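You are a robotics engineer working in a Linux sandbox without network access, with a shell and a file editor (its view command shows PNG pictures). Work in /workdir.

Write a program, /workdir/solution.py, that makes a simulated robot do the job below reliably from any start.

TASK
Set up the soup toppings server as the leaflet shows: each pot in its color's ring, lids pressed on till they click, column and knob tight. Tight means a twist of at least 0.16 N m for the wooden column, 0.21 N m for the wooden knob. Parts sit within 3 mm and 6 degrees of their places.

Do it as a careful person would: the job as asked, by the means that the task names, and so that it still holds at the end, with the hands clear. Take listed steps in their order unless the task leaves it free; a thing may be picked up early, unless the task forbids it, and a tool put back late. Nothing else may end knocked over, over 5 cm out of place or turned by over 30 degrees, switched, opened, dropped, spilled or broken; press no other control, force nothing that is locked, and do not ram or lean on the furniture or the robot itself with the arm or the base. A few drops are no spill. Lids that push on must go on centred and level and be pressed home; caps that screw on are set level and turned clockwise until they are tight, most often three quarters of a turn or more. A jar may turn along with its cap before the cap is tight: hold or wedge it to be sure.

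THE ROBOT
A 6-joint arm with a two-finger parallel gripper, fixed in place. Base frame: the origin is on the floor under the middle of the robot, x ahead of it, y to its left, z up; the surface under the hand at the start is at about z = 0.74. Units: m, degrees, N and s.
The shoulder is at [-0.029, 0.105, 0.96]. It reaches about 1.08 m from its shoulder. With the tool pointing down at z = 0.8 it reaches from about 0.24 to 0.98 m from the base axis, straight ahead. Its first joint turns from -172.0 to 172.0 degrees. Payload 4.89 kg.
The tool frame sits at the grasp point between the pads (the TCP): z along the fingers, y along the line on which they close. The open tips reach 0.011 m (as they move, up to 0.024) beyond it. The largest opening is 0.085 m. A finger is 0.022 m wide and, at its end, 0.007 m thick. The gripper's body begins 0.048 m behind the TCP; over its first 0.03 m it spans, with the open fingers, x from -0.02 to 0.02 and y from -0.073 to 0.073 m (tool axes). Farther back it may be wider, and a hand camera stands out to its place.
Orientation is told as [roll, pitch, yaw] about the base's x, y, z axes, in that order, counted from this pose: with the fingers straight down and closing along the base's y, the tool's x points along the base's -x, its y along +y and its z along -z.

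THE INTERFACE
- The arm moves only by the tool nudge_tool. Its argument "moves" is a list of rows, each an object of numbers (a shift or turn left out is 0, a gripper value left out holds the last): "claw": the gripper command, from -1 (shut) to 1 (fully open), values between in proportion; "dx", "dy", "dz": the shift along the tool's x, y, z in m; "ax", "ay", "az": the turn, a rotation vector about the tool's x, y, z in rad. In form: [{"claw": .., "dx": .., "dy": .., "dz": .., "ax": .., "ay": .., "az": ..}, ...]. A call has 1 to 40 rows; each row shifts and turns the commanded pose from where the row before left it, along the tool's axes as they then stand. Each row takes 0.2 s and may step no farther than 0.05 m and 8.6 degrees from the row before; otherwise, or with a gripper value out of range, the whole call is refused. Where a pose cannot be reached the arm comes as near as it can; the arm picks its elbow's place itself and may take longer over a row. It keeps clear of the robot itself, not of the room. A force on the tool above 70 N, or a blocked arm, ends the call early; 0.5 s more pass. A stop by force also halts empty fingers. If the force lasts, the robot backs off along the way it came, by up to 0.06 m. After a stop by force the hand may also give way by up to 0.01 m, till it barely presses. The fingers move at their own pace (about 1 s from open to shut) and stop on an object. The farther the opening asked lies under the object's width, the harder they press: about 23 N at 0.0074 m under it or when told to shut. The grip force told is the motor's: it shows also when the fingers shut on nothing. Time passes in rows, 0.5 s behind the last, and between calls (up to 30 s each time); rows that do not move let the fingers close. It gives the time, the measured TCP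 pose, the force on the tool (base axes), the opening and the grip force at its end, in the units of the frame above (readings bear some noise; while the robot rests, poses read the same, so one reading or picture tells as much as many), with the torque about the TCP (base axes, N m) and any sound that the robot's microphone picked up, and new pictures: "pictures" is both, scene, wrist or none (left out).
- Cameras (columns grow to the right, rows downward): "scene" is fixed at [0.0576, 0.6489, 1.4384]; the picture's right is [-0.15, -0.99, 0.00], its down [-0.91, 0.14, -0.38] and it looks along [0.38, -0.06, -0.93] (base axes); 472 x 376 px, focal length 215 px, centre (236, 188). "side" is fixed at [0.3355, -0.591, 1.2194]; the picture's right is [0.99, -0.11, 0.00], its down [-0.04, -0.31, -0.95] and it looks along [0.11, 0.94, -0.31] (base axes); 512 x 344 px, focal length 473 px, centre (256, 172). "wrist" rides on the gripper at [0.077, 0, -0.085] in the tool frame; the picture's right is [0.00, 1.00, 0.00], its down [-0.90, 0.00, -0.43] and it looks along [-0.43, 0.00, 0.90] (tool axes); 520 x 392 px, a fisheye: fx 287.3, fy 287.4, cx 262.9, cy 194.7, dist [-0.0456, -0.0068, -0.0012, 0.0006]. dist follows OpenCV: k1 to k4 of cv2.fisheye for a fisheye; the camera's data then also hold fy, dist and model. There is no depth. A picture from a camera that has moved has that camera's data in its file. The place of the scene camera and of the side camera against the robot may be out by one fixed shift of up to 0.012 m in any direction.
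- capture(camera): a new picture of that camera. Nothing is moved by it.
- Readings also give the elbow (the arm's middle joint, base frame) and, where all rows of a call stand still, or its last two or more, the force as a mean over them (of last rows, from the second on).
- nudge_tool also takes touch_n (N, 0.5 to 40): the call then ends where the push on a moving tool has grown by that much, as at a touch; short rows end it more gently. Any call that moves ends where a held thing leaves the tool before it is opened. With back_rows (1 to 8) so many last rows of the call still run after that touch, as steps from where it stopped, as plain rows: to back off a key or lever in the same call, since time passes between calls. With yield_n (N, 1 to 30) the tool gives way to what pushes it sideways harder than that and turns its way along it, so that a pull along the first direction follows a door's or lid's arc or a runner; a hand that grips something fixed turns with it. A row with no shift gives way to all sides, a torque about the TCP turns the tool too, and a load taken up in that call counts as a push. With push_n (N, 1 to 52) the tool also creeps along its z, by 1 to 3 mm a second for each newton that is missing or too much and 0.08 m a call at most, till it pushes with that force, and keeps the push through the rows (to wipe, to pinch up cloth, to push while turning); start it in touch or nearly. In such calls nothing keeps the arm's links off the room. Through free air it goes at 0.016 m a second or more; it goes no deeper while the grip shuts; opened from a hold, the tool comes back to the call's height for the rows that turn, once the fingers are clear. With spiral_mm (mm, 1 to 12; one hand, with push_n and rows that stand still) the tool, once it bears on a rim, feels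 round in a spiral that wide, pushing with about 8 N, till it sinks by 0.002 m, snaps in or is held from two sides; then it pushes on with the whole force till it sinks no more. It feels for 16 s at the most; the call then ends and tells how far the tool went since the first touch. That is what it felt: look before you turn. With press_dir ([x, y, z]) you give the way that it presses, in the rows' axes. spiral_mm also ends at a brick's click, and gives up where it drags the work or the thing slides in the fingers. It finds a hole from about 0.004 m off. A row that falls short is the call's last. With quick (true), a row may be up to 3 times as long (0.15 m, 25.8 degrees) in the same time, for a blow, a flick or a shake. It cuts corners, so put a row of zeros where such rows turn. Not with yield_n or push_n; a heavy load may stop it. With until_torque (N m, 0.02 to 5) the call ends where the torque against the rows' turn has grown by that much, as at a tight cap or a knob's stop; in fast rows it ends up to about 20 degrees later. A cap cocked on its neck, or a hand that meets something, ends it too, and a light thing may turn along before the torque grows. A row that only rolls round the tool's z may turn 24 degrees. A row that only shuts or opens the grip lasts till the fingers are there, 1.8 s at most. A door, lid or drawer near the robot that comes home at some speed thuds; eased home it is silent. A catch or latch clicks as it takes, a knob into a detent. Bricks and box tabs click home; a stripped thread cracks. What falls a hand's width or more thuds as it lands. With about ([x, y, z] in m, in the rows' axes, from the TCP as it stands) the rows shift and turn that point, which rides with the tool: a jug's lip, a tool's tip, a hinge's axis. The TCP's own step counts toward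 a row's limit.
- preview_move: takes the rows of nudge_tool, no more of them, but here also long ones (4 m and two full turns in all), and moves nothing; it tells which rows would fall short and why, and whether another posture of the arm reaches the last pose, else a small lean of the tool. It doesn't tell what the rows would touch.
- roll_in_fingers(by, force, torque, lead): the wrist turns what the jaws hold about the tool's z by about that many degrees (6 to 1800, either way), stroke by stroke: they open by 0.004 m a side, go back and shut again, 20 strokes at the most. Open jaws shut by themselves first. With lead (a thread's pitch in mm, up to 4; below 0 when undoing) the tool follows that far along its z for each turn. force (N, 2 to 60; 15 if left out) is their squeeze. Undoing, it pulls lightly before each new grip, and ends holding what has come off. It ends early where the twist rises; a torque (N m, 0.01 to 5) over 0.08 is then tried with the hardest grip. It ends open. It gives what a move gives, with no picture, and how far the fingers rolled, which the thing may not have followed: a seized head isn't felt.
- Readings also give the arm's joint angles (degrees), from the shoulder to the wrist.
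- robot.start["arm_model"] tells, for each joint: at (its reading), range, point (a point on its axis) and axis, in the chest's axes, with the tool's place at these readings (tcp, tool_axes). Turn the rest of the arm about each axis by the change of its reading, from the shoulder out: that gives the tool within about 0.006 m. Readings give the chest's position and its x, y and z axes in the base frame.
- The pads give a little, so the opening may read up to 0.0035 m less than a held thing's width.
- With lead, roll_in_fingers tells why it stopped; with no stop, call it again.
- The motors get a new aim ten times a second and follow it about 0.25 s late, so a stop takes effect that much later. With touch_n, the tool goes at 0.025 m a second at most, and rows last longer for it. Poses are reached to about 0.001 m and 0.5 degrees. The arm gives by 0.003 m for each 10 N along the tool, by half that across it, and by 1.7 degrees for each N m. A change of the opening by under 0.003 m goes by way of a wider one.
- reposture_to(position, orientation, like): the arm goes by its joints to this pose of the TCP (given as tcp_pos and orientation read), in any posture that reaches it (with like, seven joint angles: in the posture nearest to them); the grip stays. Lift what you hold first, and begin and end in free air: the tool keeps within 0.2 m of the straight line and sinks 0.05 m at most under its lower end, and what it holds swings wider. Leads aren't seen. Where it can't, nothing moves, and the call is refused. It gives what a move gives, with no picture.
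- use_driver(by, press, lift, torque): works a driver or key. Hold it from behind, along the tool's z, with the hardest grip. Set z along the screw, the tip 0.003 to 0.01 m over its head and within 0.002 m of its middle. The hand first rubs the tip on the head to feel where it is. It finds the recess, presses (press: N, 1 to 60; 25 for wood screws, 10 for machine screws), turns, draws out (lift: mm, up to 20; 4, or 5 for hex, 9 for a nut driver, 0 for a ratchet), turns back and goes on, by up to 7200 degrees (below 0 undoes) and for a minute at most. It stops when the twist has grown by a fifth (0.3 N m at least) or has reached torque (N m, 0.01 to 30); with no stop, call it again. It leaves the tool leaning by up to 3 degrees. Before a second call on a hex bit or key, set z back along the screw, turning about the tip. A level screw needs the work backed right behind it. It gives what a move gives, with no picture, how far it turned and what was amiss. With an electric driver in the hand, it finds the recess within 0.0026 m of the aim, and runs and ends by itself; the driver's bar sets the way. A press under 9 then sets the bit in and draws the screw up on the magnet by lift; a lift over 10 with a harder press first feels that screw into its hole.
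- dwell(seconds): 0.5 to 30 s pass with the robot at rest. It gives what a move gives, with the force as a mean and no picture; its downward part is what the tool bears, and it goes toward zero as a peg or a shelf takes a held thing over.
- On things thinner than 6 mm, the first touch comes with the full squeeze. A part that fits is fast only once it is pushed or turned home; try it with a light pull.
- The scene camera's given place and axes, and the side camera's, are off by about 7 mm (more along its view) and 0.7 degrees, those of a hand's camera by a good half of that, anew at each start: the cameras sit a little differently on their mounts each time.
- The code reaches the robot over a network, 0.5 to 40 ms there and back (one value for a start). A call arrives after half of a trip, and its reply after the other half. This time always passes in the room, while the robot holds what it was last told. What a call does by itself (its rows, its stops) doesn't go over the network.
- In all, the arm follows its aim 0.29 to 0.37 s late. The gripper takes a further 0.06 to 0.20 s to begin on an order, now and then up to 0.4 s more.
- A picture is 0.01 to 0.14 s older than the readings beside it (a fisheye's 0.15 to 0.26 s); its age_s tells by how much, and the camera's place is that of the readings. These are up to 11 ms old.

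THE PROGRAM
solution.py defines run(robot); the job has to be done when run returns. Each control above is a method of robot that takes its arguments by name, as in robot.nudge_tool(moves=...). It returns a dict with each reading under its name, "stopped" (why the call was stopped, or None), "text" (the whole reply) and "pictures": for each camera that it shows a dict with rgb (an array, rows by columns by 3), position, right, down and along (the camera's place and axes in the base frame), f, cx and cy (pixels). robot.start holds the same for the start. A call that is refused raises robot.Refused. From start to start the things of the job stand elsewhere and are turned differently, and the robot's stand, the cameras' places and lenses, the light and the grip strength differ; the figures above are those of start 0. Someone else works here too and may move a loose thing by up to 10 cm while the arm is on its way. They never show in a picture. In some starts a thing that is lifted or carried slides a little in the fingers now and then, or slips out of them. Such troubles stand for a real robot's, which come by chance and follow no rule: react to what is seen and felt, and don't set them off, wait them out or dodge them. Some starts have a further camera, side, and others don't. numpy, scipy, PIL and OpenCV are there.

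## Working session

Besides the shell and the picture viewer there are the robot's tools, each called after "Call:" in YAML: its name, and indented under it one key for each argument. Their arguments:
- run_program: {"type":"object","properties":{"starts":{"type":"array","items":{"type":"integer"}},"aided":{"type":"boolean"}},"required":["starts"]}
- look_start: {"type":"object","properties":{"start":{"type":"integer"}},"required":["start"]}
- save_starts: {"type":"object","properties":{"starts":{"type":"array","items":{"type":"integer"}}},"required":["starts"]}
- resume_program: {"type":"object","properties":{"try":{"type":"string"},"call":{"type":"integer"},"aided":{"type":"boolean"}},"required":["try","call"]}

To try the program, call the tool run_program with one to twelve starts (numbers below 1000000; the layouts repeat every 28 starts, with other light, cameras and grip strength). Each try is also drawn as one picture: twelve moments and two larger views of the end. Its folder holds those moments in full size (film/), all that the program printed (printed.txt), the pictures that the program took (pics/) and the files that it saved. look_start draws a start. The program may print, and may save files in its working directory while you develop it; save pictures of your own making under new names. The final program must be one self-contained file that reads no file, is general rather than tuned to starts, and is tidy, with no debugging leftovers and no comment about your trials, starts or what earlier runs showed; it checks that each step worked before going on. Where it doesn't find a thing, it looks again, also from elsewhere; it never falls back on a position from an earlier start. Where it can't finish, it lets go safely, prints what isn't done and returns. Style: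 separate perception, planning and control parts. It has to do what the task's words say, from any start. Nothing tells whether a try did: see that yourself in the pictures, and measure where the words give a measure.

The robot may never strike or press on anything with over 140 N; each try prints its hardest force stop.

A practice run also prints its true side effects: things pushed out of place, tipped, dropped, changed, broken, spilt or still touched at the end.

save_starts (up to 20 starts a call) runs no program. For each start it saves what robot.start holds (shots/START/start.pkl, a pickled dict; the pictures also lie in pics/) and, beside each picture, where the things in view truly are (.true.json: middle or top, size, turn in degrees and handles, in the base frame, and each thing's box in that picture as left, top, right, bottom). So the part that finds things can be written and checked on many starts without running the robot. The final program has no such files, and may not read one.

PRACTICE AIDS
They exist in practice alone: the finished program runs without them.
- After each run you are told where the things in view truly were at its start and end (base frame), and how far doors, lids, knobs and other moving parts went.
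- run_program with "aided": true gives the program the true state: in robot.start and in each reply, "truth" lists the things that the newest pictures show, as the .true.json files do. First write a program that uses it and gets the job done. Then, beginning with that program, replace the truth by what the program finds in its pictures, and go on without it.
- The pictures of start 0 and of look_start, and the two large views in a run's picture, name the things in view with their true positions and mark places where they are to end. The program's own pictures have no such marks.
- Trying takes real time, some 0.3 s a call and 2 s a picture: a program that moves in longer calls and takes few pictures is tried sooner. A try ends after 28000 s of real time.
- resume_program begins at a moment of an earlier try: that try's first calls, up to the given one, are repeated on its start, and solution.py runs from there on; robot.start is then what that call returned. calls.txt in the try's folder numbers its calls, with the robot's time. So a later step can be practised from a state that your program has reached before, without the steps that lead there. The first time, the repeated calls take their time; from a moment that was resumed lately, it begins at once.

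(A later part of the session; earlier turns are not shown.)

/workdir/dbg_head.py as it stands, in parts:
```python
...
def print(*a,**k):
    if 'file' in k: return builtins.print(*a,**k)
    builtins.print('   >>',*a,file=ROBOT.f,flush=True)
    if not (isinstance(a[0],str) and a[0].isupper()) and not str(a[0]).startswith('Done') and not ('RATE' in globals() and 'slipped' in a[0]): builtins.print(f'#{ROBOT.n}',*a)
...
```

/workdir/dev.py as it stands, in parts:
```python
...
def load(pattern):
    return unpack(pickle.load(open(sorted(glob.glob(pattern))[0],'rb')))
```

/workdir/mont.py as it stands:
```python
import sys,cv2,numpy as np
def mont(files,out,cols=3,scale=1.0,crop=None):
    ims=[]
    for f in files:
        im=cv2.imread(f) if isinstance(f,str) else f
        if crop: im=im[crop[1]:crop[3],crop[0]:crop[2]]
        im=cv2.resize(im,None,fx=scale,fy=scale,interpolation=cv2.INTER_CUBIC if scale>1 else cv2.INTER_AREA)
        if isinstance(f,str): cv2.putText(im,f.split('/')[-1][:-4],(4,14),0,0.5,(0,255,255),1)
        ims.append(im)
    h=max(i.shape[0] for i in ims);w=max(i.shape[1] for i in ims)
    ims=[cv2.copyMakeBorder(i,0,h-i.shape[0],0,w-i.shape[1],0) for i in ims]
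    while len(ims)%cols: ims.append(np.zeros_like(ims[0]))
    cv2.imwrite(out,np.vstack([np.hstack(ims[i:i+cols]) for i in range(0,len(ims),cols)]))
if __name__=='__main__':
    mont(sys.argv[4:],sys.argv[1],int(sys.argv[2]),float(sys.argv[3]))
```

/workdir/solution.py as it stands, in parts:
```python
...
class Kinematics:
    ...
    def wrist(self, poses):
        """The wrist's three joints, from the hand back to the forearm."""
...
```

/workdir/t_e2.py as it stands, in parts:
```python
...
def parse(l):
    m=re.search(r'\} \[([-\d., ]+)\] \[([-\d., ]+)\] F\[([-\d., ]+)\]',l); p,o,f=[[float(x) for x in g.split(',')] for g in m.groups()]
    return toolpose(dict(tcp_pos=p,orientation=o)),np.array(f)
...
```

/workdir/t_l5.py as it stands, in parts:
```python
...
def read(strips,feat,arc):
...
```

View /workdir/v/v1.png

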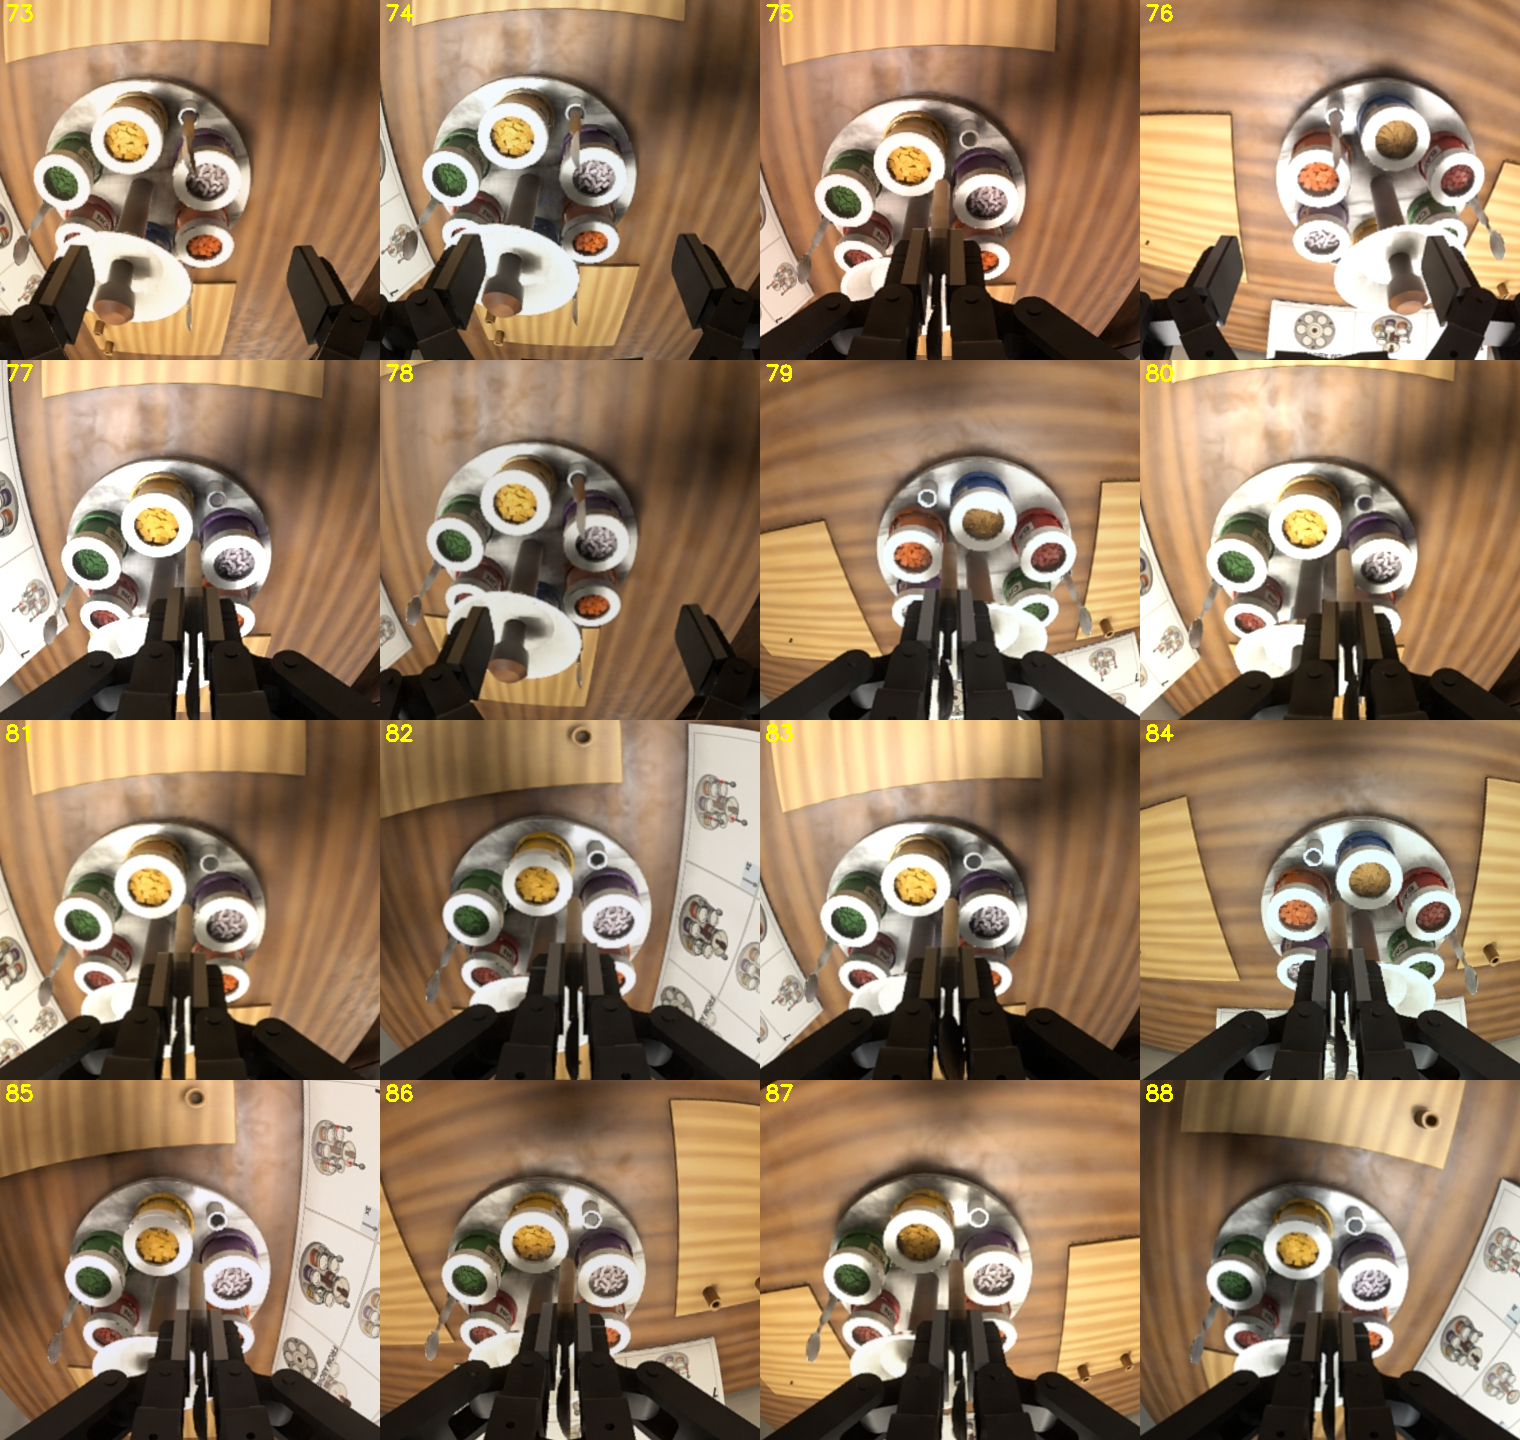

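Call:
run_program:
  starts: [89,90,91,92,93,94]

```text
start 89: the program ran to its end; ended at 1130 s after 648 calls; force stops 0; side effects: none; picture: runs/041_start89/film.png
truly, at the start (base frame, m): marble server middle [0.508, 0.477, 0.765], turned 128.0 degrees; cheese pot middle [0.354, 0.333, 0.764], turned -68.0 degrees; chives pot middle [0.234, 0.907, 0.764], turned -2.0 degrees; bacon pot middle [0.329, 0.614, 0.772], turned 56.0 degrees; croutons pot middle [0.028, 0.593, 0.764], turned 142.0 degrees; carrot pot middle [0.174, 0.815, 0.764], turned -157.0 degrees; onion pot middle [0.118, 0.754, 0.764], turned -53.0 degrees; topping spoon middle [0.29, 0.792, 0.806], turned -45.0 degrees; topping spoon middle [0.35, 0.732, 0.806], turned -45.0 degrees; topping spoon middle [0.41, 0.672, 0.806], turned -45.0 degrees; cracker dish middle [0.697, 0.35, 0.759], turned -45.0 degrees; pot lid middle [0.451, 0.216, 0.746], turned -17.0 degrees; pot lid middle [0.801, 0.092, 0.746], turned -47.0 degrees; pot lid middle [0.894, 0.169, 0.746], turned 10.0 degrees; pot lid middle [0.568, 0.245, 0.754], turned -127.0 degrees; pot lid middle [0.521, 0.122, 0.746], turned 15.0 degrees
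truly, at the end (base frame, m): marble server middle [0.508, 0.477, 0.765], turned 128.0 degrees; cheese pot middle [0.463, 0.535, 0.786], turned 129.0 degrees; chives pot middle [0.435, 0.468, 0.786], turned 128.0 degrees; bacon pot middle [0.479, 0.41, 0.786], turned 129.0 degrees; croutons pot middle [0.554, 0.419, 0.786], turned 129.0 degrees; carrot pot middle [0.58, 0.487, 0.786], turned 128.0 degrees; onion pot middle [0.535, 0.544, 0.786], turned 130.0 degrees; topping spoon middle [0.598, 0.441, 0.82], turned 129.0 degrees; topping spoon middle [0.494, 0.575, 0.82], turned 129.0 degrees; topping spoon middle [0.43, 0.417, 0.82], turned 128.0 degrees; cracker dish middle [0.509, 0.477, 0.878], turned -30.0 degrees; pot lid middle [0.479, 0.41, 0.808], turned 11.0 degrees; pot lid middle [0.554, 0.419, 0.808], turned -19.0 degrees; pot lid middle [0.463, 0.535, 0.808], turned 47.0 degrees; pot lid middle [0.58, 0.487, 0.808], turned -110.0 degrees; pot lid middle [0.435, 0.468, 0.808], turned 54.0 degrees
Done: finding the parts.
Done: the pots in their rings.
Done: the lids on the pots.
The column took a twist of 0.27 N m.
Done: the column.
Done: the dish.
The knob took a twist of 0.37 N m.
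Done: the knob.
Done: the spoons in their sockets.

start 90: the program ran to its end; ended at 1104 s after 631 calls; force stops 0; side effects: none; picture: runs/041_start90/film.png
truly, at the start (base frame, m): marble server middle [0.466, 0.591, 0.765], turned -129.0 degrees; cheese pot middle [0.233, 0.649, 0.772], turned -62.0 degrees; chives pot middle [0.215, 0.516, 0.764], turned -96.0 degrees; bacon pot middle [0.097, 0.736, 0.772], turned -81.0 degrees; croutons pot middle [0.338, 0.734, 0.772], turned 82.0 degrees; carrot pot middle [0.375, 0.907, 0.764], turned 15.0 degrees; onion pot middle [0.163, 0.989, 0.764], turned 134.0 degrees; topping spoon middle [0.254, 0.898, 0.806], turned -45.0 degrees; topping spoon middle [0.314, 0.838, 0.806], turned -45.0 degrees; topping spoon middle [0.375, 0.778, 0.806], turned -45.0 degrees; cracker dish middle [0.635, 0.486, 0.759], turned -139.0 degrees; pot lid middle [0.406, 0.373, 0.746], turned -62.0 degrees; pot lid middle [0.68, 0.124, 0.746], turned 145.0 degrees; pot lid middle [0.622, 0.266, 0.754], turned -64.0 degrees; pot lid middle [0.468, 0.265, 0.746], turned -35.0 degrees; pot lid middle [0.301, 0.405, 0.746], turned 114.0 degrees
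truly, at the end (base frame, m): marble server middle [0.466, 0.591, 0.765], turned -129.0 degrees; cheese pot middle [0.419, 0.535, 0.786], turned -130.0 degrees; chives pot middle [0.491, 0.522, 0.786], turned -130.0 degrees; bacon pot middle [0.538, 0.58, 0.786], turned -130.0 degrees; croutons pot middle [0.513, 0.648, 0.786], turned -127.0 degrees; carrot pot middle [0.44, 0.66, 0.786], turned -130.0 degrees; onion pot middle [0.394, 0.604, 0.786], turned -129.0 degrees; topping spoon middle [0.374, 0.558, 0.82], turned -128.0 degrees; topping spoon middle [0.541, 0.529, 0.82], turned -130.0 degrees; topping spoon middle [0.482, 0.688, 0.82], turned -128.0 degrees; cracker dish middle [0.466, 0.591, 0.878], turned -136.0 degrees; pot lid middle [0.538, 0.58, 0.808], turned -62.0 degrees; pot lid middle [0.394, 0.604, 0.808], turned -165.0 degrees; pot lid middle [0.419, 0.535, 0.808], turned -34.0 degrees; pot lid middle [0.513, 0.648, 0.808], turned -6.0 degrees; pot lid middle [0.491, 0.522, 0.808], turned 115.0 degrees
Done: finding the parts.
Done: the pots in their rings.
Done: the lids on the pots.
The column took a twist of 0.26 N m.
Done: the column.
Done: the dish.
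The knob took a twist of 0.35 N m.
Done: the knob.
Done: the spoons in their sockets.

start 91: the program ran to its end; ended at 1175 s after 664 calls; force stops 0; side effects: none; picture: runs/041_start91/film.png
truly, at the start (base frame, m): marble server middle [0.413, 0.505, 0.765], turned -43.0 degrees; cheese pot middle [0.1, 0.825, 0.769], turned 10.0 degrees; chives pot middle [0.054, 0.701, 0.772], turned -41.0 degrees; bacon pot middle [0.199, 0.424, 0.764], turned 106.0 degrees; croutons pot middle [0.177, 0.709, 0.772], turned -70.0 degrees; carrot pot middle [0.342, 0.891, 0.764], turned 60.0 degrees; onion pot middle [-0.078, 0.681, 0.764], turned 49.0 degrees; topping spoon middle [0.219, 0.863, 0.806], turned -45.0 degrees; topping spoon middle [0.279, 0.803, 0.806], turned -45.0 degrees; topping spoon middle [0.339, 0.742, 0.806], turned -45.0 degrees; cracker dish middle [0.654, 0.456, 0.759], turned -10.0 degrees; pot lid middle [0.36, 0.25, 0.746], turned -42.0 degrees; pot lid middle [0.685, 0.093, 0.746], turned 102.0 degrees; pot lid middle [0.555, 0.078, 0.746], turned 25.0 degrees; pot lid middle [0.559, 0.345, 0.754], turned -132.0 degrees; pot lid middle [0.314, 0.337, 0.746], turned 63.0 degrees
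truly, at the end (base frame, m): marble server middle [0.412, 0.505, 0.765], turned -43.0 degrees; cheese pot middle [0.465, 0.455, 0.786], turned -45.0 degrees; chives pot middle [0.483, 0.526, 0.786], turned -43.0 degrees; bacon pot middle [0.429, 0.577, 0.786], turned -43.0 degrees; croutons pot middle [0.36, 0.555, 0.786], turned -43.0 degrees; carrot pot middle [0.342, 0.484, 0.786], turned -42.0 degrees; onion pot middle [0.396, 0.435, 0.786], turned -43.0 degrees; topping spoon middle [0.317, 0.528, 0.82], turned -43.0 degrees; topping spoon middle [0.479, 0.576, 0.82], turned -43.0 degrees; topping spoon middle [0.441, 0.411, 0.82], turned -42.0 degrees; cracker dish middle [0.412, 0.505, 0.878], turned -2.0 degrees; pot lid middle [0.483, 0.526, 0.808], turned -26.0 degrees; pot lid middle [0.342, 0.484, 0.808], turned 158.0 degrees; pot lid middle [0.36, 0.555, 0.808], turned 81.0 degrees; pot lid middle [0.465, 0.455, 0.808], turned -116.0 degrees; pot lid middle [0.429, 0.577, 0.808], turned 68.0 degrees
Done: finding the parts.
Done: the pots in their rings.
Done: the lids on the pots.
The column took a twist of 0.29 N m.
Done: the column.
Done: the dish.
The knob took a twist of 0.35 N m.
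Done: the knob.
Done: the spoons in their sockets.

start 92: the program ran to its end; ended at 1216 s after 684 calls; force stops 0; side effects: none; picture: runs/041_start92/film.png
truly, at the start (base frame, m): marble server middle [0.464, 0.424, 0.765], turned -31.0 degrees; cheese pot middle [0.179, 0.68, 0.772], turned 114.0 degrees; chives pot middle [0.063, 0.742, 0.764], turned -71.0 degrees; bacon pot middle [0.243, 0.342, 0.764], turned -14.0 degrees; croutons pot middle [0.257, 0.611, 0.772], turned -97.0 degrees; carrot pot middle [0.243, 0.835, 0.768], turned -105.0 degrees; onion pot middle [0.377, 0.791, 0.764], turned 84.0 degrees; topping spoon middle [0.254, 0.757, 0.806], turned -45.0 degrees; topping spoon middle [0.315, 0.697, 0.806], turned -45.0 degrees; topping spoon middle [0.375, 0.636, 0.806], turned -45.0 degrees; cracker dish middle [0.698, 0.32, 0.759], turned 132.0 degrees; pot lid middle [0.623, 0.06, 0.754], turned -49.0 degrees; pot lid middle [0.319, 0.235, 0.746], turned -171.0 degrees; pot lid middle [0.742, 0.028, 0.746], turned -19.0 degrees; pot lid middle [0.58, 0.259, 0.754], turned -45.0 degrees; pot lid middle [0.69, 0.136, 0.754], turned -175.0 degrees
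truly, at the end (base frame, m): marble server middle [0.464, 0.424, 0.765], turned -31.0 degrees; cheese pot middle [0.526, 0.385, 0.786], turned -30.0 degrees; chives pot middle [0.528, 0.46, 0.786], turned -31.0 degrees; bacon pot middle [0.466, 0.497, 0.786], turned -31.0 degrees; croutons pot middle [0.401, 0.463, 0.786], turned -30.0 degrees; carrot pot middle [0.4, 0.389, 0.786], turned -32.0 degrees; onion pot middle [0.461, 0.351, 0.786], turned -32.0 degrees; topping spoon middle [0.514, 0.508, 0.82], turned -32.0 degrees; topping spoon middle [0.365, 0.427, 0.82], turned -31.0 degrees; topping spoon middle [0.511, 0.338, 0.82], turned -30.0 degrees; cracker dish middle [0.463, 0.424, 0.878], turned 151.0 degrees; pot lid middle [0.528, 0.46, 0.808], turned -11.0 degrees; pot lid middle [0.461, 0.351, 0.808], turned 158.0 degrees; pot lid middle [0.401, 0.463, 0.808], turned 40.0 degrees; pot lid middle [0.466, 0.497, 0.808], turned -16.0 degrees; pot lid middle [0.526, 0.385, 0.808], turned -147.0 degrees
Done: finding the parts.
Done: the pots in their rings.
The lid is not where it was; looking for it.
Done: the lids on the pots.
The column took a twist of 0.29 N m.
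Done: the column.
Done: the dish.
The knob took a twist of 0.35 N m.
Done: the knob.
Done: the spoons in their sockets.

start 93: the program ran to its end; ended at 1089 s after 622 calls; force stops 0; side effects: none; picture: runs/041_start93/film.png
truly, at the start (base frame, m): marble server middle [0.427, 0.593, 0.765], turned -45.0 degrees; cheese pot middle [0.218, 0.857, 0.772], turned 72.0 degrees; chives pot middle [0.327, 0.74, 0.772], turned -33.0 degrees; bacon pot middle [0.253, 0.531, 0.764], turned -52.0 degrees; croutons pot middle [0.115, 0.883, 0.772], turned 62.0 degrees; carrot pot middle [0.359, 0.959, 0.764], turned 33.0 degrees; onion pot middle [0.174, 0.778, 0.772], turned 92.0 degrees; topping spoon middle [0.219, 0.933, 0.806], turned -45.0 degrees; topping spoon middle [0.279, 0.873, 0.806], turned -45.0 degrees; topping spoon middle [0.339, 0.813, 0.806], turned -45.0 degrees; cracker dish middle [0.804, 0.534, 0.751], turned -63.0 degrees; pot lid middle [0.499, 0.396, 0.754], turned 56.0 degrees; pot lid middle [0.56, 0.279, 0.754], turned 80.0 degrees; pot lid middle [0.809, 0.362, 0.751], turned 19.0 degrees; pot lid middle [0.648, 0.349, 0.754], turned -50.0 degrees; pot lid middle [0.408, 0.257, 0.746], turned 104.0 degrees
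truly, at the end (base frame, m): marble server middle [0.427, 0.593, 0.765], turned -45.0 degrees; cheese pot middle [0.479, 0.541, 0.786], turned -45.0 degrees; chives pot middle [0.497, 0.612, 0.786], turned -47.0 degrees; bacon pot middle [0.446, 0.663, 0.786], turned -46.0 degrees; croutons pot middle [0.376, 0.645, 0.786], turned -44.0 degrees; carrot pot middle [0.357, 0.575, 0.786], turned -45.0 degrees; onion pot middle [0.407, 0.522, 0.786], turned -45.0 degrees; topping spoon middle [0.453, 0.499, 0.82], turned -44.0 degrees; topping spoon middle [0.332, 0.618, 0.82], turned -44.0 degrees; topping spoon middle [0.497, 0.661, 0.82], turned -45.0 degrees; cracker dish middle [0.428, 0.594, 0.878], turned -49.0 degrees; pot lid middle [0.407, 0.522, 0.808], turned 60.0 degrees; pot lid middle [0.446, 0.663, 0.808], turned 116.0 degrees; pot lid middle [0.357, 0.575, 0.808], turned 4.0 degrees; pot lid middle [0.376, 0.645, 0.808], turned -5.0 degrees; pot lid middle [0.497, 0.612, 0.808], turned 120.0 degrees
Done: finding the parts.
Done: the pots in their rings.
Done: the lids on the pots.
The column took a twist of 0.26 N m.
Done: the column.
Done: the dish.
The knob took a twist of 0.36 N m.
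Done: the knob.
Done: the spoons in their sockets.

start 94: the program ran to its end; ended at 1281 s after 709 calls; force stops 0; side effects: none; picture: runs/041_start94/film.png
truly, at the start (base frame, m): marble server middle [0.417, 0.419, 0.765], turned 52.0 degrees; cheese pot middle [0.138, 0.786, 0.764], turned -165.0 degrees; chives pot middle [0.495, 0.906, 0.764], turned -116.0 degrees; bacon pot middle [0.163, 0.53, 0.764], turned -111.0 degrees; croutons pot middle [0.327, 0.626, 0.772], turned 145.0 degrees; carrot pot middle [0.206, 0.835, 0.764], turned -145.0 degrees; onion pot middle [0.34, 0.943, 0.764], turned 154.0 degrees; topping spoon middle [0.325, 0.827, 0.806], turned -45.0 degrees; topping spoon middle [0.385, 0.767, 0.806], turned -45.0 degrees; topping spoon middle [0.445, 0.707, 0.806], turned -45.0 degrees; cracker dish middle [0.795, 0.085, 0.751], turned -146.0 degrees; pot lid middle [0.532, 0.569, 0.746], turned 175.0 degrees; pot lid middle [0.692, 0.173, 0.754], turned -127.0 degrees; pot lid middle [0.482, 0.215, 0.746], turned 124.0 degrees; pot lid middle [0.682, 0.526, 0.746], turned 127.0 degrees; pot lid middle [0.594, 0.138, 0.746], turned 155.0 degrees
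truly, at the end (base frame, m): marble server middle [0.417, 0.418, 0.765], turned 52.0 degrees; cheese pot middle [0.463, 0.475, 0.786], turned 54.0 degrees; chives pot middle [0.39, 0.485, 0.786], turned 52.0 degrees; bacon pot middle [0.344, 0.428, 0.786], turned 49.0 degrees; croutons pot middle [0.372, 0.36, 0.786], turned 52.0 degrees; carrot pot middle [0.443, 0.351, 0.786], turned 52.0 degrees; onion pot middle [0.49, 0.407, 0.786], turned 54.0 degrees; topping spoon middle [0.508, 0.455, 0.82], turned 53.0 degrees; topping spoon middle [0.404, 0.321, 0.82], turned 53.0 degrees; topping spoon middle [0.34, 0.478, 0.82], turned 52.0 degrees; cracker dish middle [0.416, 0.418, 0.878], turned -121.0 degrees; pot lid middle [0.49, 0.407, 0.808], turned 176.0 degrees; pot lid middle [0.372, 0.36, 0.808], turned -105.0 degrees; pot lid middle [0.344, 0.428, 0.808], turned 146.0 degrees; pot lid middle [0.463, 0.475, 0.808], turned 131.0 degrees; pot lid middle [0.443, 0.351, 0.808], turned 177.0 degrees
Done: finding the parts.
Done: the pots in their rings.
The lid is not where it was; looking for it.
Done: the lids on the pots.
The column took a twist of 0.29 N m.
Done: the column.
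Done: the dish.
The knob took a twist of 0.34 N m.
Done: the knob.
Done: the spoons in their sockets.
```

Call:
run_program:
  starts: [95,96,97,98,99,100]

```text
start 95: the program ran to its end; ended at 1291 s after 697 calls; force stops 0; side effects: none; picture: runs/042_start95/film.png
truly, at the start (base frame, m): marble server middle [0.519, 0.505, 0.765], turned -46.0 degrees; cheese pot middle [0.174, 0.502, 0.764], turned 139.0 degrees; chives pot middle [0.083, 0.763, 0.764], turned -87.0 degrees; bacon pot middle [0.359, 0.372, 0.764], turned 174.0 degrees; croutons pot middle [0.365, 0.59, 0.772], turned 96.0 degrees; carrot pot middle [0.324, 0.955, 0.764], turned 17.0 degrees; onion pot middle [0.215, 0.666, 0.772], turned -63.0 degrees; topping spoon middle [0.325, 0.827, 0.806], turned -45.0 degrees; topping spoon middle [0.385, 0.767, 0.806], turned -45.0 degrees; topping spoon middle [0.445, 0.707, 0.806], turned -45.0 degrees; cracker dish middle [0.747, 0.432, 0.759], turned 63.0 degrees; pot lid middle [0.677, 0.335, 0.754], turned 60.0 degrees; pot lid middle [0.466, 0.267, 0.746], turned -98.0 degrees; pot lid middle [0.672, 0.011, 0.746], turned 10.0 degrees; pot lid middle [0.915, 0.292, 0.751], turned -138.0 degrees; pot lid middle [0.814, 0.2, 0.754], turned -165.0 degrees
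truly, at the end (base frame, m): marble server middle [0.519, 0.505, 0.765], turned -46.0 degrees; cheese pot middle [0.569, 0.453, 0.786], turned -46.0 degrees; chives pot middle [0.59, 0.523, 0.786], turned -48.0 degrees; bacon pot middle [0.54, 0.576, 0.786], turned -47.0 degrees; croutons pot middle [0.468, 0.557, 0.786], turned -46.0 degrees; carrot pot middle [0.447, 0.487, 0.786], turned -45.0 degrees; onion pot middle [0.498, 0.435, 0.786], turned -46.0 degrees; topping spoon middle [0.425, 0.532, 0.82], turned -45.0 degrees; topping spoon middle [0.543, 0.41, 0.82], turned -45.0 degrees; topping spoon middle [0.59, 0.574, 0.82], turned -46.0 degrees; cracker dish middle [0.519, 0.505, 0.878], turned 70.0 degrees; pot lid middle [0.59, 0.523, 0.808], turned 75.0 degrees; pot lid middle [0.498, 0.435, 0.808], turned -84.0 degrees; pot lid middle [0.569, 0.453, 0.808], turned 44.0 degrees; pot lid middle [0.468, 0.557, 0.808], turned -105.0 degrees; pot lid middle [0.447, 0.487, 0.808], turned -121.0 degrees
Done: finding the parts.
The red pot slipped out of the fingers; looking for it.
The yellow pot slipped out of the fingers; looking for it.
Done: the pots in their rings.
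Done: the lids on the pots.
The column took a twist of 0.28 N m.
Done: the column.
Done: the dish.
The knob slipped out of the fingers; looking for it.
The knob took a twist of 0.34 N m.
Done: the knob.
Done: the spoons in their sockets.

start 96: the program ran to its end; ended at 1137 s after 651 calls; force stops 0; side effects: none; picture: runs/042_start96/film.png
truly, at the start (base frame, m): marble server middle [0.356, 0.531, 0.765], turned -50.0 degrees; cheese pot middle [-0.061, 0.533, 0.764], turned 175.0 degrees; chives pot middle [0.165, 0.755, 0.772], turned 10.0 degrees; bacon pot middle [0.039, 0.58, 0.764], turned -145.0 degrees; croutons pot middle [0.12, 0.676, 0.772], turned 62.0 degrees; carrot pot middle [0.288, 0.851, 0.764], turned 64.0 degrees; onion pot middle [-0.106, 0.783, 0.764], turned -60.0 degrees; topping spoon middle [0.148, 0.863, 0.806], turned -45.0 degrees; topping spoon middle [0.209, 0.803, 0.806], turned -45.0 degrees; topping spoon middle [0.269, 0.742, 0.806], turned -45.0 degrees; cracker dish middle [0.555, 0.421, 0.759], turned -45.0 degrees; pot lid middle [0.402, 0.331, 0.754], turned -39.0 degrees; pot lid middle [0.151, 0.415, 0.746], turned -160.0 degrees; pot lid middle [0.723, 0.358, 0.751], turned -92.0 degrees; pot lid middle [0.302, 0.285, 0.746], turned -100.0 degrees; pot lid middle [0.497, 0.091, 0.746], turned -98.0 degrees
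truly, at the end (base frame, m): marble server middle [0.356, 0.531, 0.765], turned -50.0 degrees; cheese pot middle [0.402, 0.475, 0.786], turned -49.0 degrees; chives pot middle [0.428, 0.545, 0.786], turned -51.0 degrees; bacon pot middle [0.381, 0.6, 0.786], turned -50.0 degrees; croutons pot middle [0.309, 0.587, 0.786], turned -47.0 degrees; carrot pot middle [0.284, 0.519, 0.786], turned -47.0 degrees; onion pot middle [0.33, 0.462, 0.786], turned -50.0 degrees; topping spoon middle [0.264, 0.566, 0.82], turned -49.0 degrees; topping spoon middle [0.373, 0.434, 0.82], turned -49.0 degrees; topping spoon middle [0.432, 0.594, 0.82], turned -50.0 degrees; cracker dish middle [0.356, 0.53, 0.878], turned -32.0 degrees; pot lid middle [0.402, 0.475, 0.808], turned -37.0 degrees; pot lid middle [0.284, 0.519, 0.808], turned -158.0 degrees; pot lid middle [0.33, 0.462, 0.808], turned -134.0 degrees; pot lid middle [0.309, 0.587, 0.808], turned -70.0 degrees; pot lid middle [0.428, 0.545, 0.808], turned -48.0 degrees
Done: finding the parts.
The purple pot is not where it was; looking for it.
Done: the pots in their rings.
Done: the lids on the pots.
The column took a twist of 0.29 N m.
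Done: the column.
Done: the dish.
The knob took a twist of 0.42 N m.
Done: the knob.
Done: the spoons in their sockets.

start 97: the program ran to its end; ended at 1189 s after 675 calls; force stops 0; side effects: none; picture: runs/042_start97/film.png
truly, at the start (base frame, m): marble server middle [0.436, 0.407, 0.765], turned -151.0 degrees; cheese pot middle [0.367, 0.88, 0.764], turned 126.0 degrees; chives pot middle [0.161, 0.495, 0.764], turned -161.0 degrees; bacon pot middle [0.044, 0.606, 0.764], turned 88.0 degrees; croutons pot middle [0.603, 0.525, 0.764], turned 55.0 degrees; carrot pot middle [0.34, 0.607, 0.772], turned 85.0 degrees; onion pot middle [0.159, 0.677, 0.772], turned -101.0 degrees; topping spoon middle [0.29, 0.792, 0.806], turned -45.0 degrees; topping spoon middle [0.35, 0.732, 0.806], turned -45.0 degrees; topping spoon middle [0.41, 0.672, 0.806], turned -45.0 degrees; cracker dish middle [0.833, 0.422, 0.751], turned 37.0 degrees; pot lid middle [0.536, 0.096, 0.746], turned 142.0 degrees; pot lid middle [0.561, 0.202, 0.754], turned 143.0 degrees; pot lid middle [0.946, 0.224, 0.746], turned -106.0 degrees; pot lid middle [0.651, 0.261, 0.754], turned 134.0 degrees; pot lid middle [0.852, 0.141, 0.746], turned 30.0 degrees
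truly, at the end (base frame, m): marble server middle [0.436, 0.407, 0.765], turned -151.0 degrees; cheese pot middle [0.373, 0.372, 0.786], turned -151.0 degrees; chives pot middle [0.435, 0.333, 0.786], turned -152.0 degrees; bacon pot middle [0.5, 0.371, 0.786], turned -148.0 degrees; croutons pot middle [0.5, 0.443, 0.786], turned -151.0 degrees; carrot pot middle [0.437, 0.48, 0.786], turned -150.0 degrees; onion pot middle [0.374, 0.444, 0.786], turned -151.0 degrees; topping spoon middle [0.486, 0.492, 0.82], turned -150.0 degrees; topping spoon middle [0.339, 0.408, 0.82], turned -150.0 degrees; topping spoon middle [0.485, 0.321, 0.82], turned -151.0 degrees; cracker dish middle [0.436, 0.407, 0.878], turned 30.0 degrees; pot lid middle [0.437, 0.48, 0.808], turned -165.0 degrees; pot lid middle [0.373, 0.372, 0.808], turned 172.0 degrees; pot lid middle [0.374, 0.444, 0.808], turned -77.0 degrees; pot lid middle [0.5, 0.371, 0.808], turned 94.0 degrees; pot lid middle [0.5, 0.443, 0.808], turned 79.0 degrees
Done: finding the parts.
The green pot slipped out of the fingers; looking for it.
Done: the pots in their rings.
Done: the lids on the pots.
The column took a twist of 0.26 N m.
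Done: the column.
Done: the dish.
The knob took a twist of 0.34 N m.
Done: the knob.
Done: the spoons in their sockets.

start 98: the program ran to its end; ended at 1123 s after 658 calls; force stops 0; side effects: none; picture: runs/042_start98/film.png
truly, at the start (base frame, m): marble server middle [0.453, 0.505, 0.765], turned -47.0 degrees; cheese pot middle [0.199, 0.765, 0.772], turned -148.0 degrees; chives pot middle [0.069, 0.531, 0.764], turned -147.0 degrees; bacon pot middle [0.263, 0.461, 0.764], turned 113.0 degrees; croutons pot middle [0.306, 0.717, 0.772], turned -7.0 degrees; carrot pot middle [0.046, 0.734, 0.764], turned 58.0 degrees; onion pot middle [0.274, 0.578, 0.772], turned 148.0 degrees; topping spoon middle [0.28, 0.846, 0.806], turned -45.0 degrees; topping spoon middle [0.341, 0.786, 0.806], turned -45.0 degrees; topping spoon middle [0.401, 0.726, 0.806], turned -45.0 degrees; cracker dish middle [0.804, 0.431, 0.751], turned 142.0 degrees; pot lid middle [0.525, 0.274, 0.754], turned -45.0 degrees; pot lid middle [0.764, 0.189, 0.752], turned 43.0 degrees; pot lid middle [0.576, 0.366, 0.754], turned 49.0 degrees; pot lid middle [0.817, 0.283, 0.754], turned 4.0 degrees; pot lid middle [0.607, 0.223, 0.754], turned -128.0 degrees
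truly, at the end (base frame, m): marble server middle [0.452, 0.505, 0.765], turned -48.0 degrees; cheese pot middle [0.501, 0.45, 0.786], turned -47.0 degrees; chives pot middle [0.524, 0.521, 0.786], turned -47.0 degrees; bacon pot middle [0.473, 0.574, 0.786], turned -49.0 degrees; croutons pot middle [0.403, 0.558, 0.786], turned -49.0 degrees; carrot pot middle [0.38, 0.489, 0.786], turned -48.0 degrees; onion pot middle [0.429, 0.435, 0.786], turned -47.0 degrees; topping spoon middle [0.525, 0.571, 0.82], turned -48.0 degrees; topping spoon middle [0.359, 0.534, 0.82], turned -46.0 degrees; topping spoon middle [0.473, 0.409, 0.82], turned -46.0 degrees; cracker dish middle [0.453, 0.506, 0.878], turned 149.0 degrees; pot lid middle [0.429, 0.435, 0.808], turned -12.0 degrees; pot lid middle [0.501, 0.45, 0.808], turned 42.0 degrees; pot lid middle [0.473, 0.574, 0.808], turned 71.0 degrees; pot lid middle [0.38, 0.489, 0.808], turned 36.0 degrees; pot lid middle [0.403, 0.558, 0.808], turned -98.0 degrees
Done: finding the parts.
Done: the pots in their rings.
The lid is not where it was; looking for it.
Done: the lids on the pots.
The column took a twist of 0.26 N m.
Done: the column.
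Done: the dish.
The knob took a twist of 0.35 N m.
Done: the knob.
Done: the spoons in their sockets.

start 99: the program ran to its end; ended at 1143 s after 625 calls; force stops 0; side effects: none; picture: runs/042_start99/film.png
truly, at the start (base frame, m): marble server middle [0.48, 0.469, 0.765], turned -46.0 degrees; cheese pot middle [0.344, 0.628, 0.772], turned -77.0 degrees; chives pot middle [0.238, 0.716, 0.772], turned -14.0 degrees; bacon pot middle [0.332, 0.291, 0.764], turned -50.0 degrees; croutons pot middle [0.416, 0.835, 0.764], turned -135.0 degrees; carrot pot middle [0.218, 0.854, 0.764], turned 27.0 degrees; onion pot middle [0.046, 0.698, 0.764], turned 51.0 degrees; topping spoon middle [0.29, 0.792, 0.806], turned -45.0 degrees; topping spoon middle [0.35, 0.732, 0.806], turned -45.0 degrees; topping spoon middle [0.41, 0.672, 0.806], turned -45.0 degrees; cracker dish middle [0.881, 0.416, 0.751], turned 110.0 degrees; pot lid middle [0.754, 0.208, 0.754], turned 130.0 degrees; pot lid middle [0.727, 0.058, 0.75], turned 98.0 degrees; pot lid middle [0.437, 0.167, 0.746], turned -100.0 degrees; pot lid middle [0.585, 0.144, 0.751], turned -113.0 degrees; pot lid middle [0.641, 0.219, 0.754], turned -137.0 degrees
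truly, at the end (base frame, m): marble server middle [0.48, 0.469, 0.765], turned -46.0 degrees; cheese pot middle [0.53, 0.416, 0.786], turned -46.0 degrees; chives pot middle [0.55, 0.487, 0.786], turned -46.0 degrees; bacon pot middle [0.499, 0.539, 0.786], turned -46.0 degrees; croutons pot middle [0.43, 0.521, 0.786], turned -47.0 degrees; carrot pot middle [0.408, 0.451, 0.786], turned -44.0 degrees; onion pot middle [0.46, 0.398, 0.786], turned -45.0 degrees; topping spoon middle [0.55, 0.537, 0.82], turned -46.0 degrees; topping spoon middle [0.386, 0.495, 0.82], turned -45.0 degrees; topping spoon middle [0.505, 0.373, 0.82], turned -45.0 degrees; cracker dish middle [0.48, 0.469, 0.878], turned 125.0 degrees; pot lid middle [0.408, 0.451, 0.808], turned 153.0 degrees; pot lid middle [0.499, 0.539, 0.808], turned 140.0 degrees; pot lid middle [0.53, 0.416, 0.808], turned -76.0 degrees; pot lid middle [0.43, 0.521, 0.808], turned -99.0 degrees; pot lid middle [0.46, 0.398, 0.808], turned -103.0 degrees
Done: finding the parts.
The red pot is not where it was; looking for it.
Done: the pots in their rings.
Done: the lids on the pots.
The column took a twist of 0.26 N m.
Done: the column.
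Done: the dish.
The knob took a twist of 0.32 N m.
Done: the knob.
Done: the spoons in their sockets.

start 100: the program ran to its end; ended at 1272 s after 712 calls; force stops 0; side effects: none; picture: runs/042_start100/film.png
truly, at the start (base frame, m): marble server middle [0.562, 0.467, 0.765], turned -48.0 degrees; cheese pot middle [0.405, 0.693, 0.772], turned -68.0 degrees; chives pot middle [0.312, 0.396, 0.764], turned 101.0 degrees; bacon pot middle [0.4, 0.304, 0.764], turned -108.0 degrees; croutons pot middle [0.191, 0.476, 0.764], turned -138.0 degrees; carrot pot middle [0.144, 0.656, 0.764], turned -143.0 degrees; onion pot middle [0.286, 0.63, 0.772], turned 146.0 degrees; topping spoon middle [0.384, 0.799, 0.806], turned -43.0 degrees; topping spoon middle [0.447, 0.741, 0.806], turned -43.0 degrees; topping spoon middle [0.509, 0.683, 0.806], turned -43.0 degrees; cracker dish middle [0.767, 0.35, 0.759], turned -45.0 degrees; pot lid middle [0.493, 0.238, 0.746], turned 34.0 degrees; pot lid middle [0.931, 0.148, 0.746], turned 69.0 degrees; pot lid middle [0.641, 0.044, 0.746], turned 78.0 degrees; pot lid middle [0.831, 0.109, 0.752], turned -27.0 degrees; pot lid middle [0.793, 0.19, 0.754], turned -128.0 degrees
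truly, at the end (base frame, m): marble server middle [0.562, 0.467, 0.765], turned -48.0 degrees; cheese pot middle [0.611, 0.413, 0.786], turned -47.0 degrees; chives pot middle [0.632, 0.483, 0.786], turned -50.0 degrees; bacon pot middle [0.583, 0.537, 0.786], turned -46.0 degrees; croutons pot middle [0.512, 0.52, 0.786], turned -47.0 degrees; carrot pot middle [0.49, 0.45, 0.786], turned -46.0 degrees; onion pot middle [0.539, 0.397, 0.786], turned -47.0 degrees; topping spoon middle [0.468, 0.497, 0.82], turned -46.0 degrees; topping spoon middle [0.582, 0.371, 0.82], turned -46.0 degrees; topping spoon middle [0.634, 0.533, 0.82], turned -47.0 degrees; cracker dish middle [0.562, 0.466, 0.878], turned -42.0 degrees; pot lid middle [0.49, 0.45, 0.808], turned 55.0 degrees; pot lid middle [0.512, 0.52, 0.808], turned 97.0 degrees; pot lid middle [0.583, 0.537, 0.808], turned 120.0 degrees; pot lid middle [0.632, 0.483, 0.808], turned 6.0 degrees; pot lid middle [0.539, 0.397, 0.808], turned -105.0 degrees
Done: finding the parts.
Done: the pots in their rings.
The lid slipped out of the fingers; looking for it.
Done: the lids on the pots.
The column took a twist of 0.26 N m.
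Done: the column.
Done: the dish.
The knob took a twist of 0.38 N m.
Done: the knob.
Done: the spoons in their sockets.
```

```bash
cd /workdir; cmp solution.py plain_039.py && cmp solution.py runs/042_start100/solution.py && echo same; grep -nE "open\(|pickle|truth|import os|TODO|print\(\"[A-Z]+\"" solution.py; python3 -m pyflakes solution.py 2>&1 | head; head -3 runs/042_start100/calls.txt | cut -c1-200; for d in runs/0{39,40,41,42}_start*; do echo -n "$(grep -c -i 'snap\|click' $d/calls.txt) "; done; echo; cat runs/0{39,40,41,42}_start*/printed.txt | grep -v "^Done\|twist" | sed 's/The [a-z]* pot/The pot/' | sort | uniq -c; grep -l slipped runs/0{39,40,41,42}_start*/printed.txt | wc -l; grep -h twist runs/0{39,40,41,42}_start*/printed.txt | sort | uniq -c | awk '{printf "%s:%s(%s) ",$3,$8,$1}'; python3 - <<'E'
import cv2,glob,os,json,numpy as np
from mont import mont
srv={73:(.377,.543),74:(.409,.547),75:(.61,.13),76:(.455,.362),77:(.582,.516),78:(.367,.508),79:(.331,.454),80:(.516,.417),81:(.46,.427),82:(.544,.543),83:(.49,.443),84:(.419,.556),85:(.514,.51),86:(.509,.487),87:(.396,.366),88:(.46,.441),89:(.508,.477),90:(.466,.591),91:(.412,.505),92:(.464,.424),93:(.427,.593),94:(.417,.418),95:(.519,.505),96:(.356,.531),97:(.436,.407),98:(.452,.505),99:(.48,.469),100:(.562,.467)}
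A=[];B=[]
for s in srv:
    run=[d for d in glob.glob(f'runs/0*_start{s}') if int(d[5:8])>=39][0]
    fs=sorted(glob.glob(run+'/pics/*wrist.png'),key=lambda f:int(os.path.basename(f).split('_')[0]))
    sel=[]
    for f in fs[len(fs)//2:]:
        c=json.load(open(f[:-4]+'.json')); dn,al=np.array(c['down']),np.array(c['along'])
        x=-.9*dn-.43*al; z=-.43*dn+.9*al; tcp=np.array(c['position'])-.077*x+.085*z
        if np.hypot(*(tcp[:2]-srv[s]))<.015: sel.append(f)
    for L,f in ((A,sel[1] if len(sel)>3 else sel[0]),(B,fs[-1])):
        im=cv2.imread(f); im=cv2.resize(im[0:380,70:450],(220,220),interpolation=cv2.INTER_AREA); cv2.putText(im,str(s),(5,20),0,0.6,(0,255,255),2); L.append(im)
mont(A,'v/v1.png',7); mont(B,'v/v2.png',7)
E
```

```text
same
python3.13: No module named pyflakes
1 1.5 s nudge_tool
2 4.1 s nudge_tool
3 5.0 s nudge_tool
0 0 0 0 0 0 0 0 0 0 0 0 0 0 0 0 0 0 0 0 0 0 0 0 0 0 0 0 
      2 The knob is not where it was; looking for it.
      1 The knob slipped out of the fingers; looking for it.
      4 The lid is not where it was; looking for it.
      1 The lid slipped out of the fingers; looking for it.
      5 The pot is not where it was; looking for it.
      6 The pot slipped out of the fingers; looking for it.
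      2 The spoon slipped out of the fingers; looking for it.
6
column:0.26(8) column:0.27(4) column:0.28(5) column:0.29(7) column:0.31(1) column:0.32(1) column:0.33(1) column:0.37(1) knob:0.32(1) knob:0.33(1) knob:0.34(6) knob:0.35(9) knob:0.36(4) knob:0.37(3) knob:0.38(1) knob:0.39(1) knob:0.40(1) knob:0.42(1) 
```

View /workdir/v/v1.png

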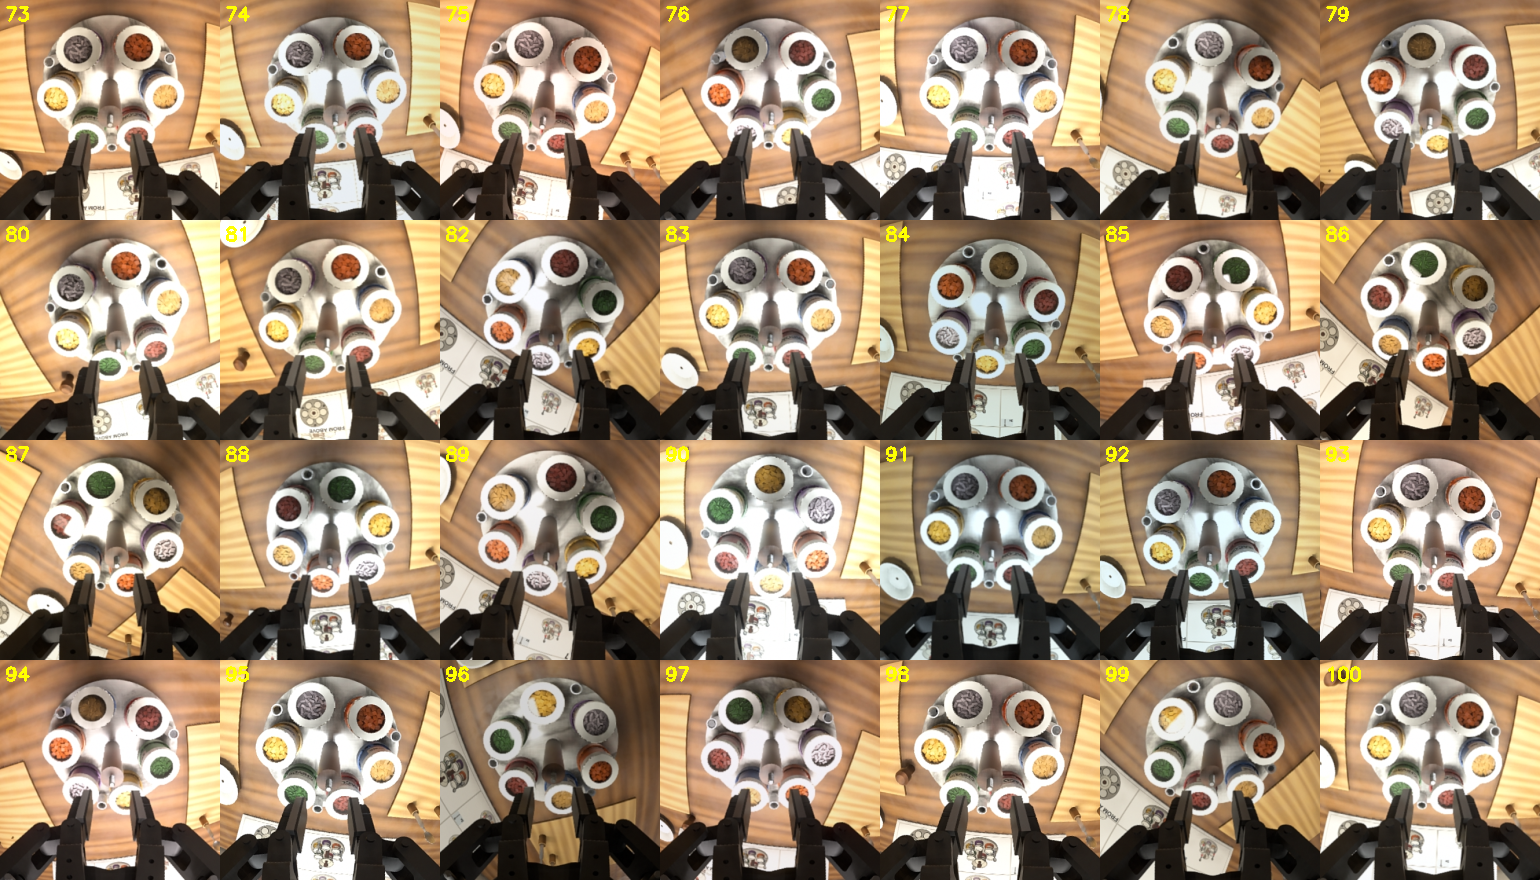

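View /workdir/v/v2.png

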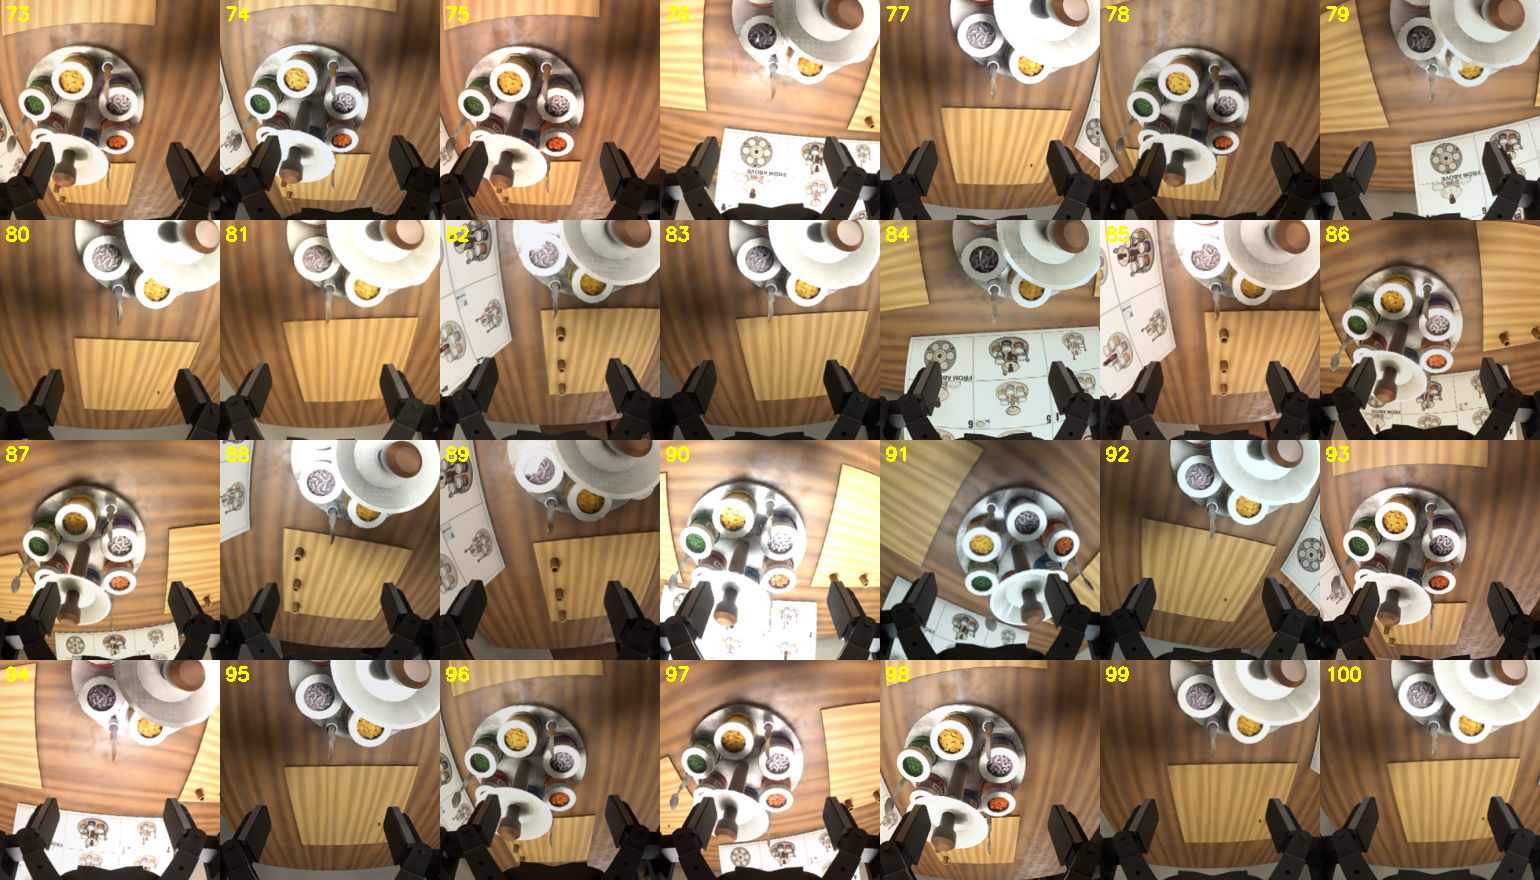

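```bash
cd /workdir; for d in runs/0{39,40,41,42}_start*; do cmp -s solution.py $d/solution.py && echo -n "ok " || echo -n "DIFF:$d "; done; echo; python3 -c "import ast;ast.parse(open('solution.py').read());print('parses')"; grep -nE "^(import|from) " solution.py; grep -ciE "open\(|pickle|truth|debug" solution.py; grep -h "no click\|Stopped\|could not" runs/0{39,40,41,42}_start*/printed.txt | wc -l; ls runs | tail -3
```

```text
ok ok ok ok ok ok ok ok ok ok ok ok ok ok ok ok ok ok ok ok ok ok ok ok ok ok ok ok 
parses
12:import contextlib
13:import copy
14:import dataclasses
15:import functools
16:import itertools
18:import cv2
19:import numpy as np
20:from scipy.ndimage import minimum_filter
21:from scipy.optimize import linear_sum_assignment
22:from scipy.spatial.transform import Rotation
0
0
042_start97
042_start98
042_start99
```

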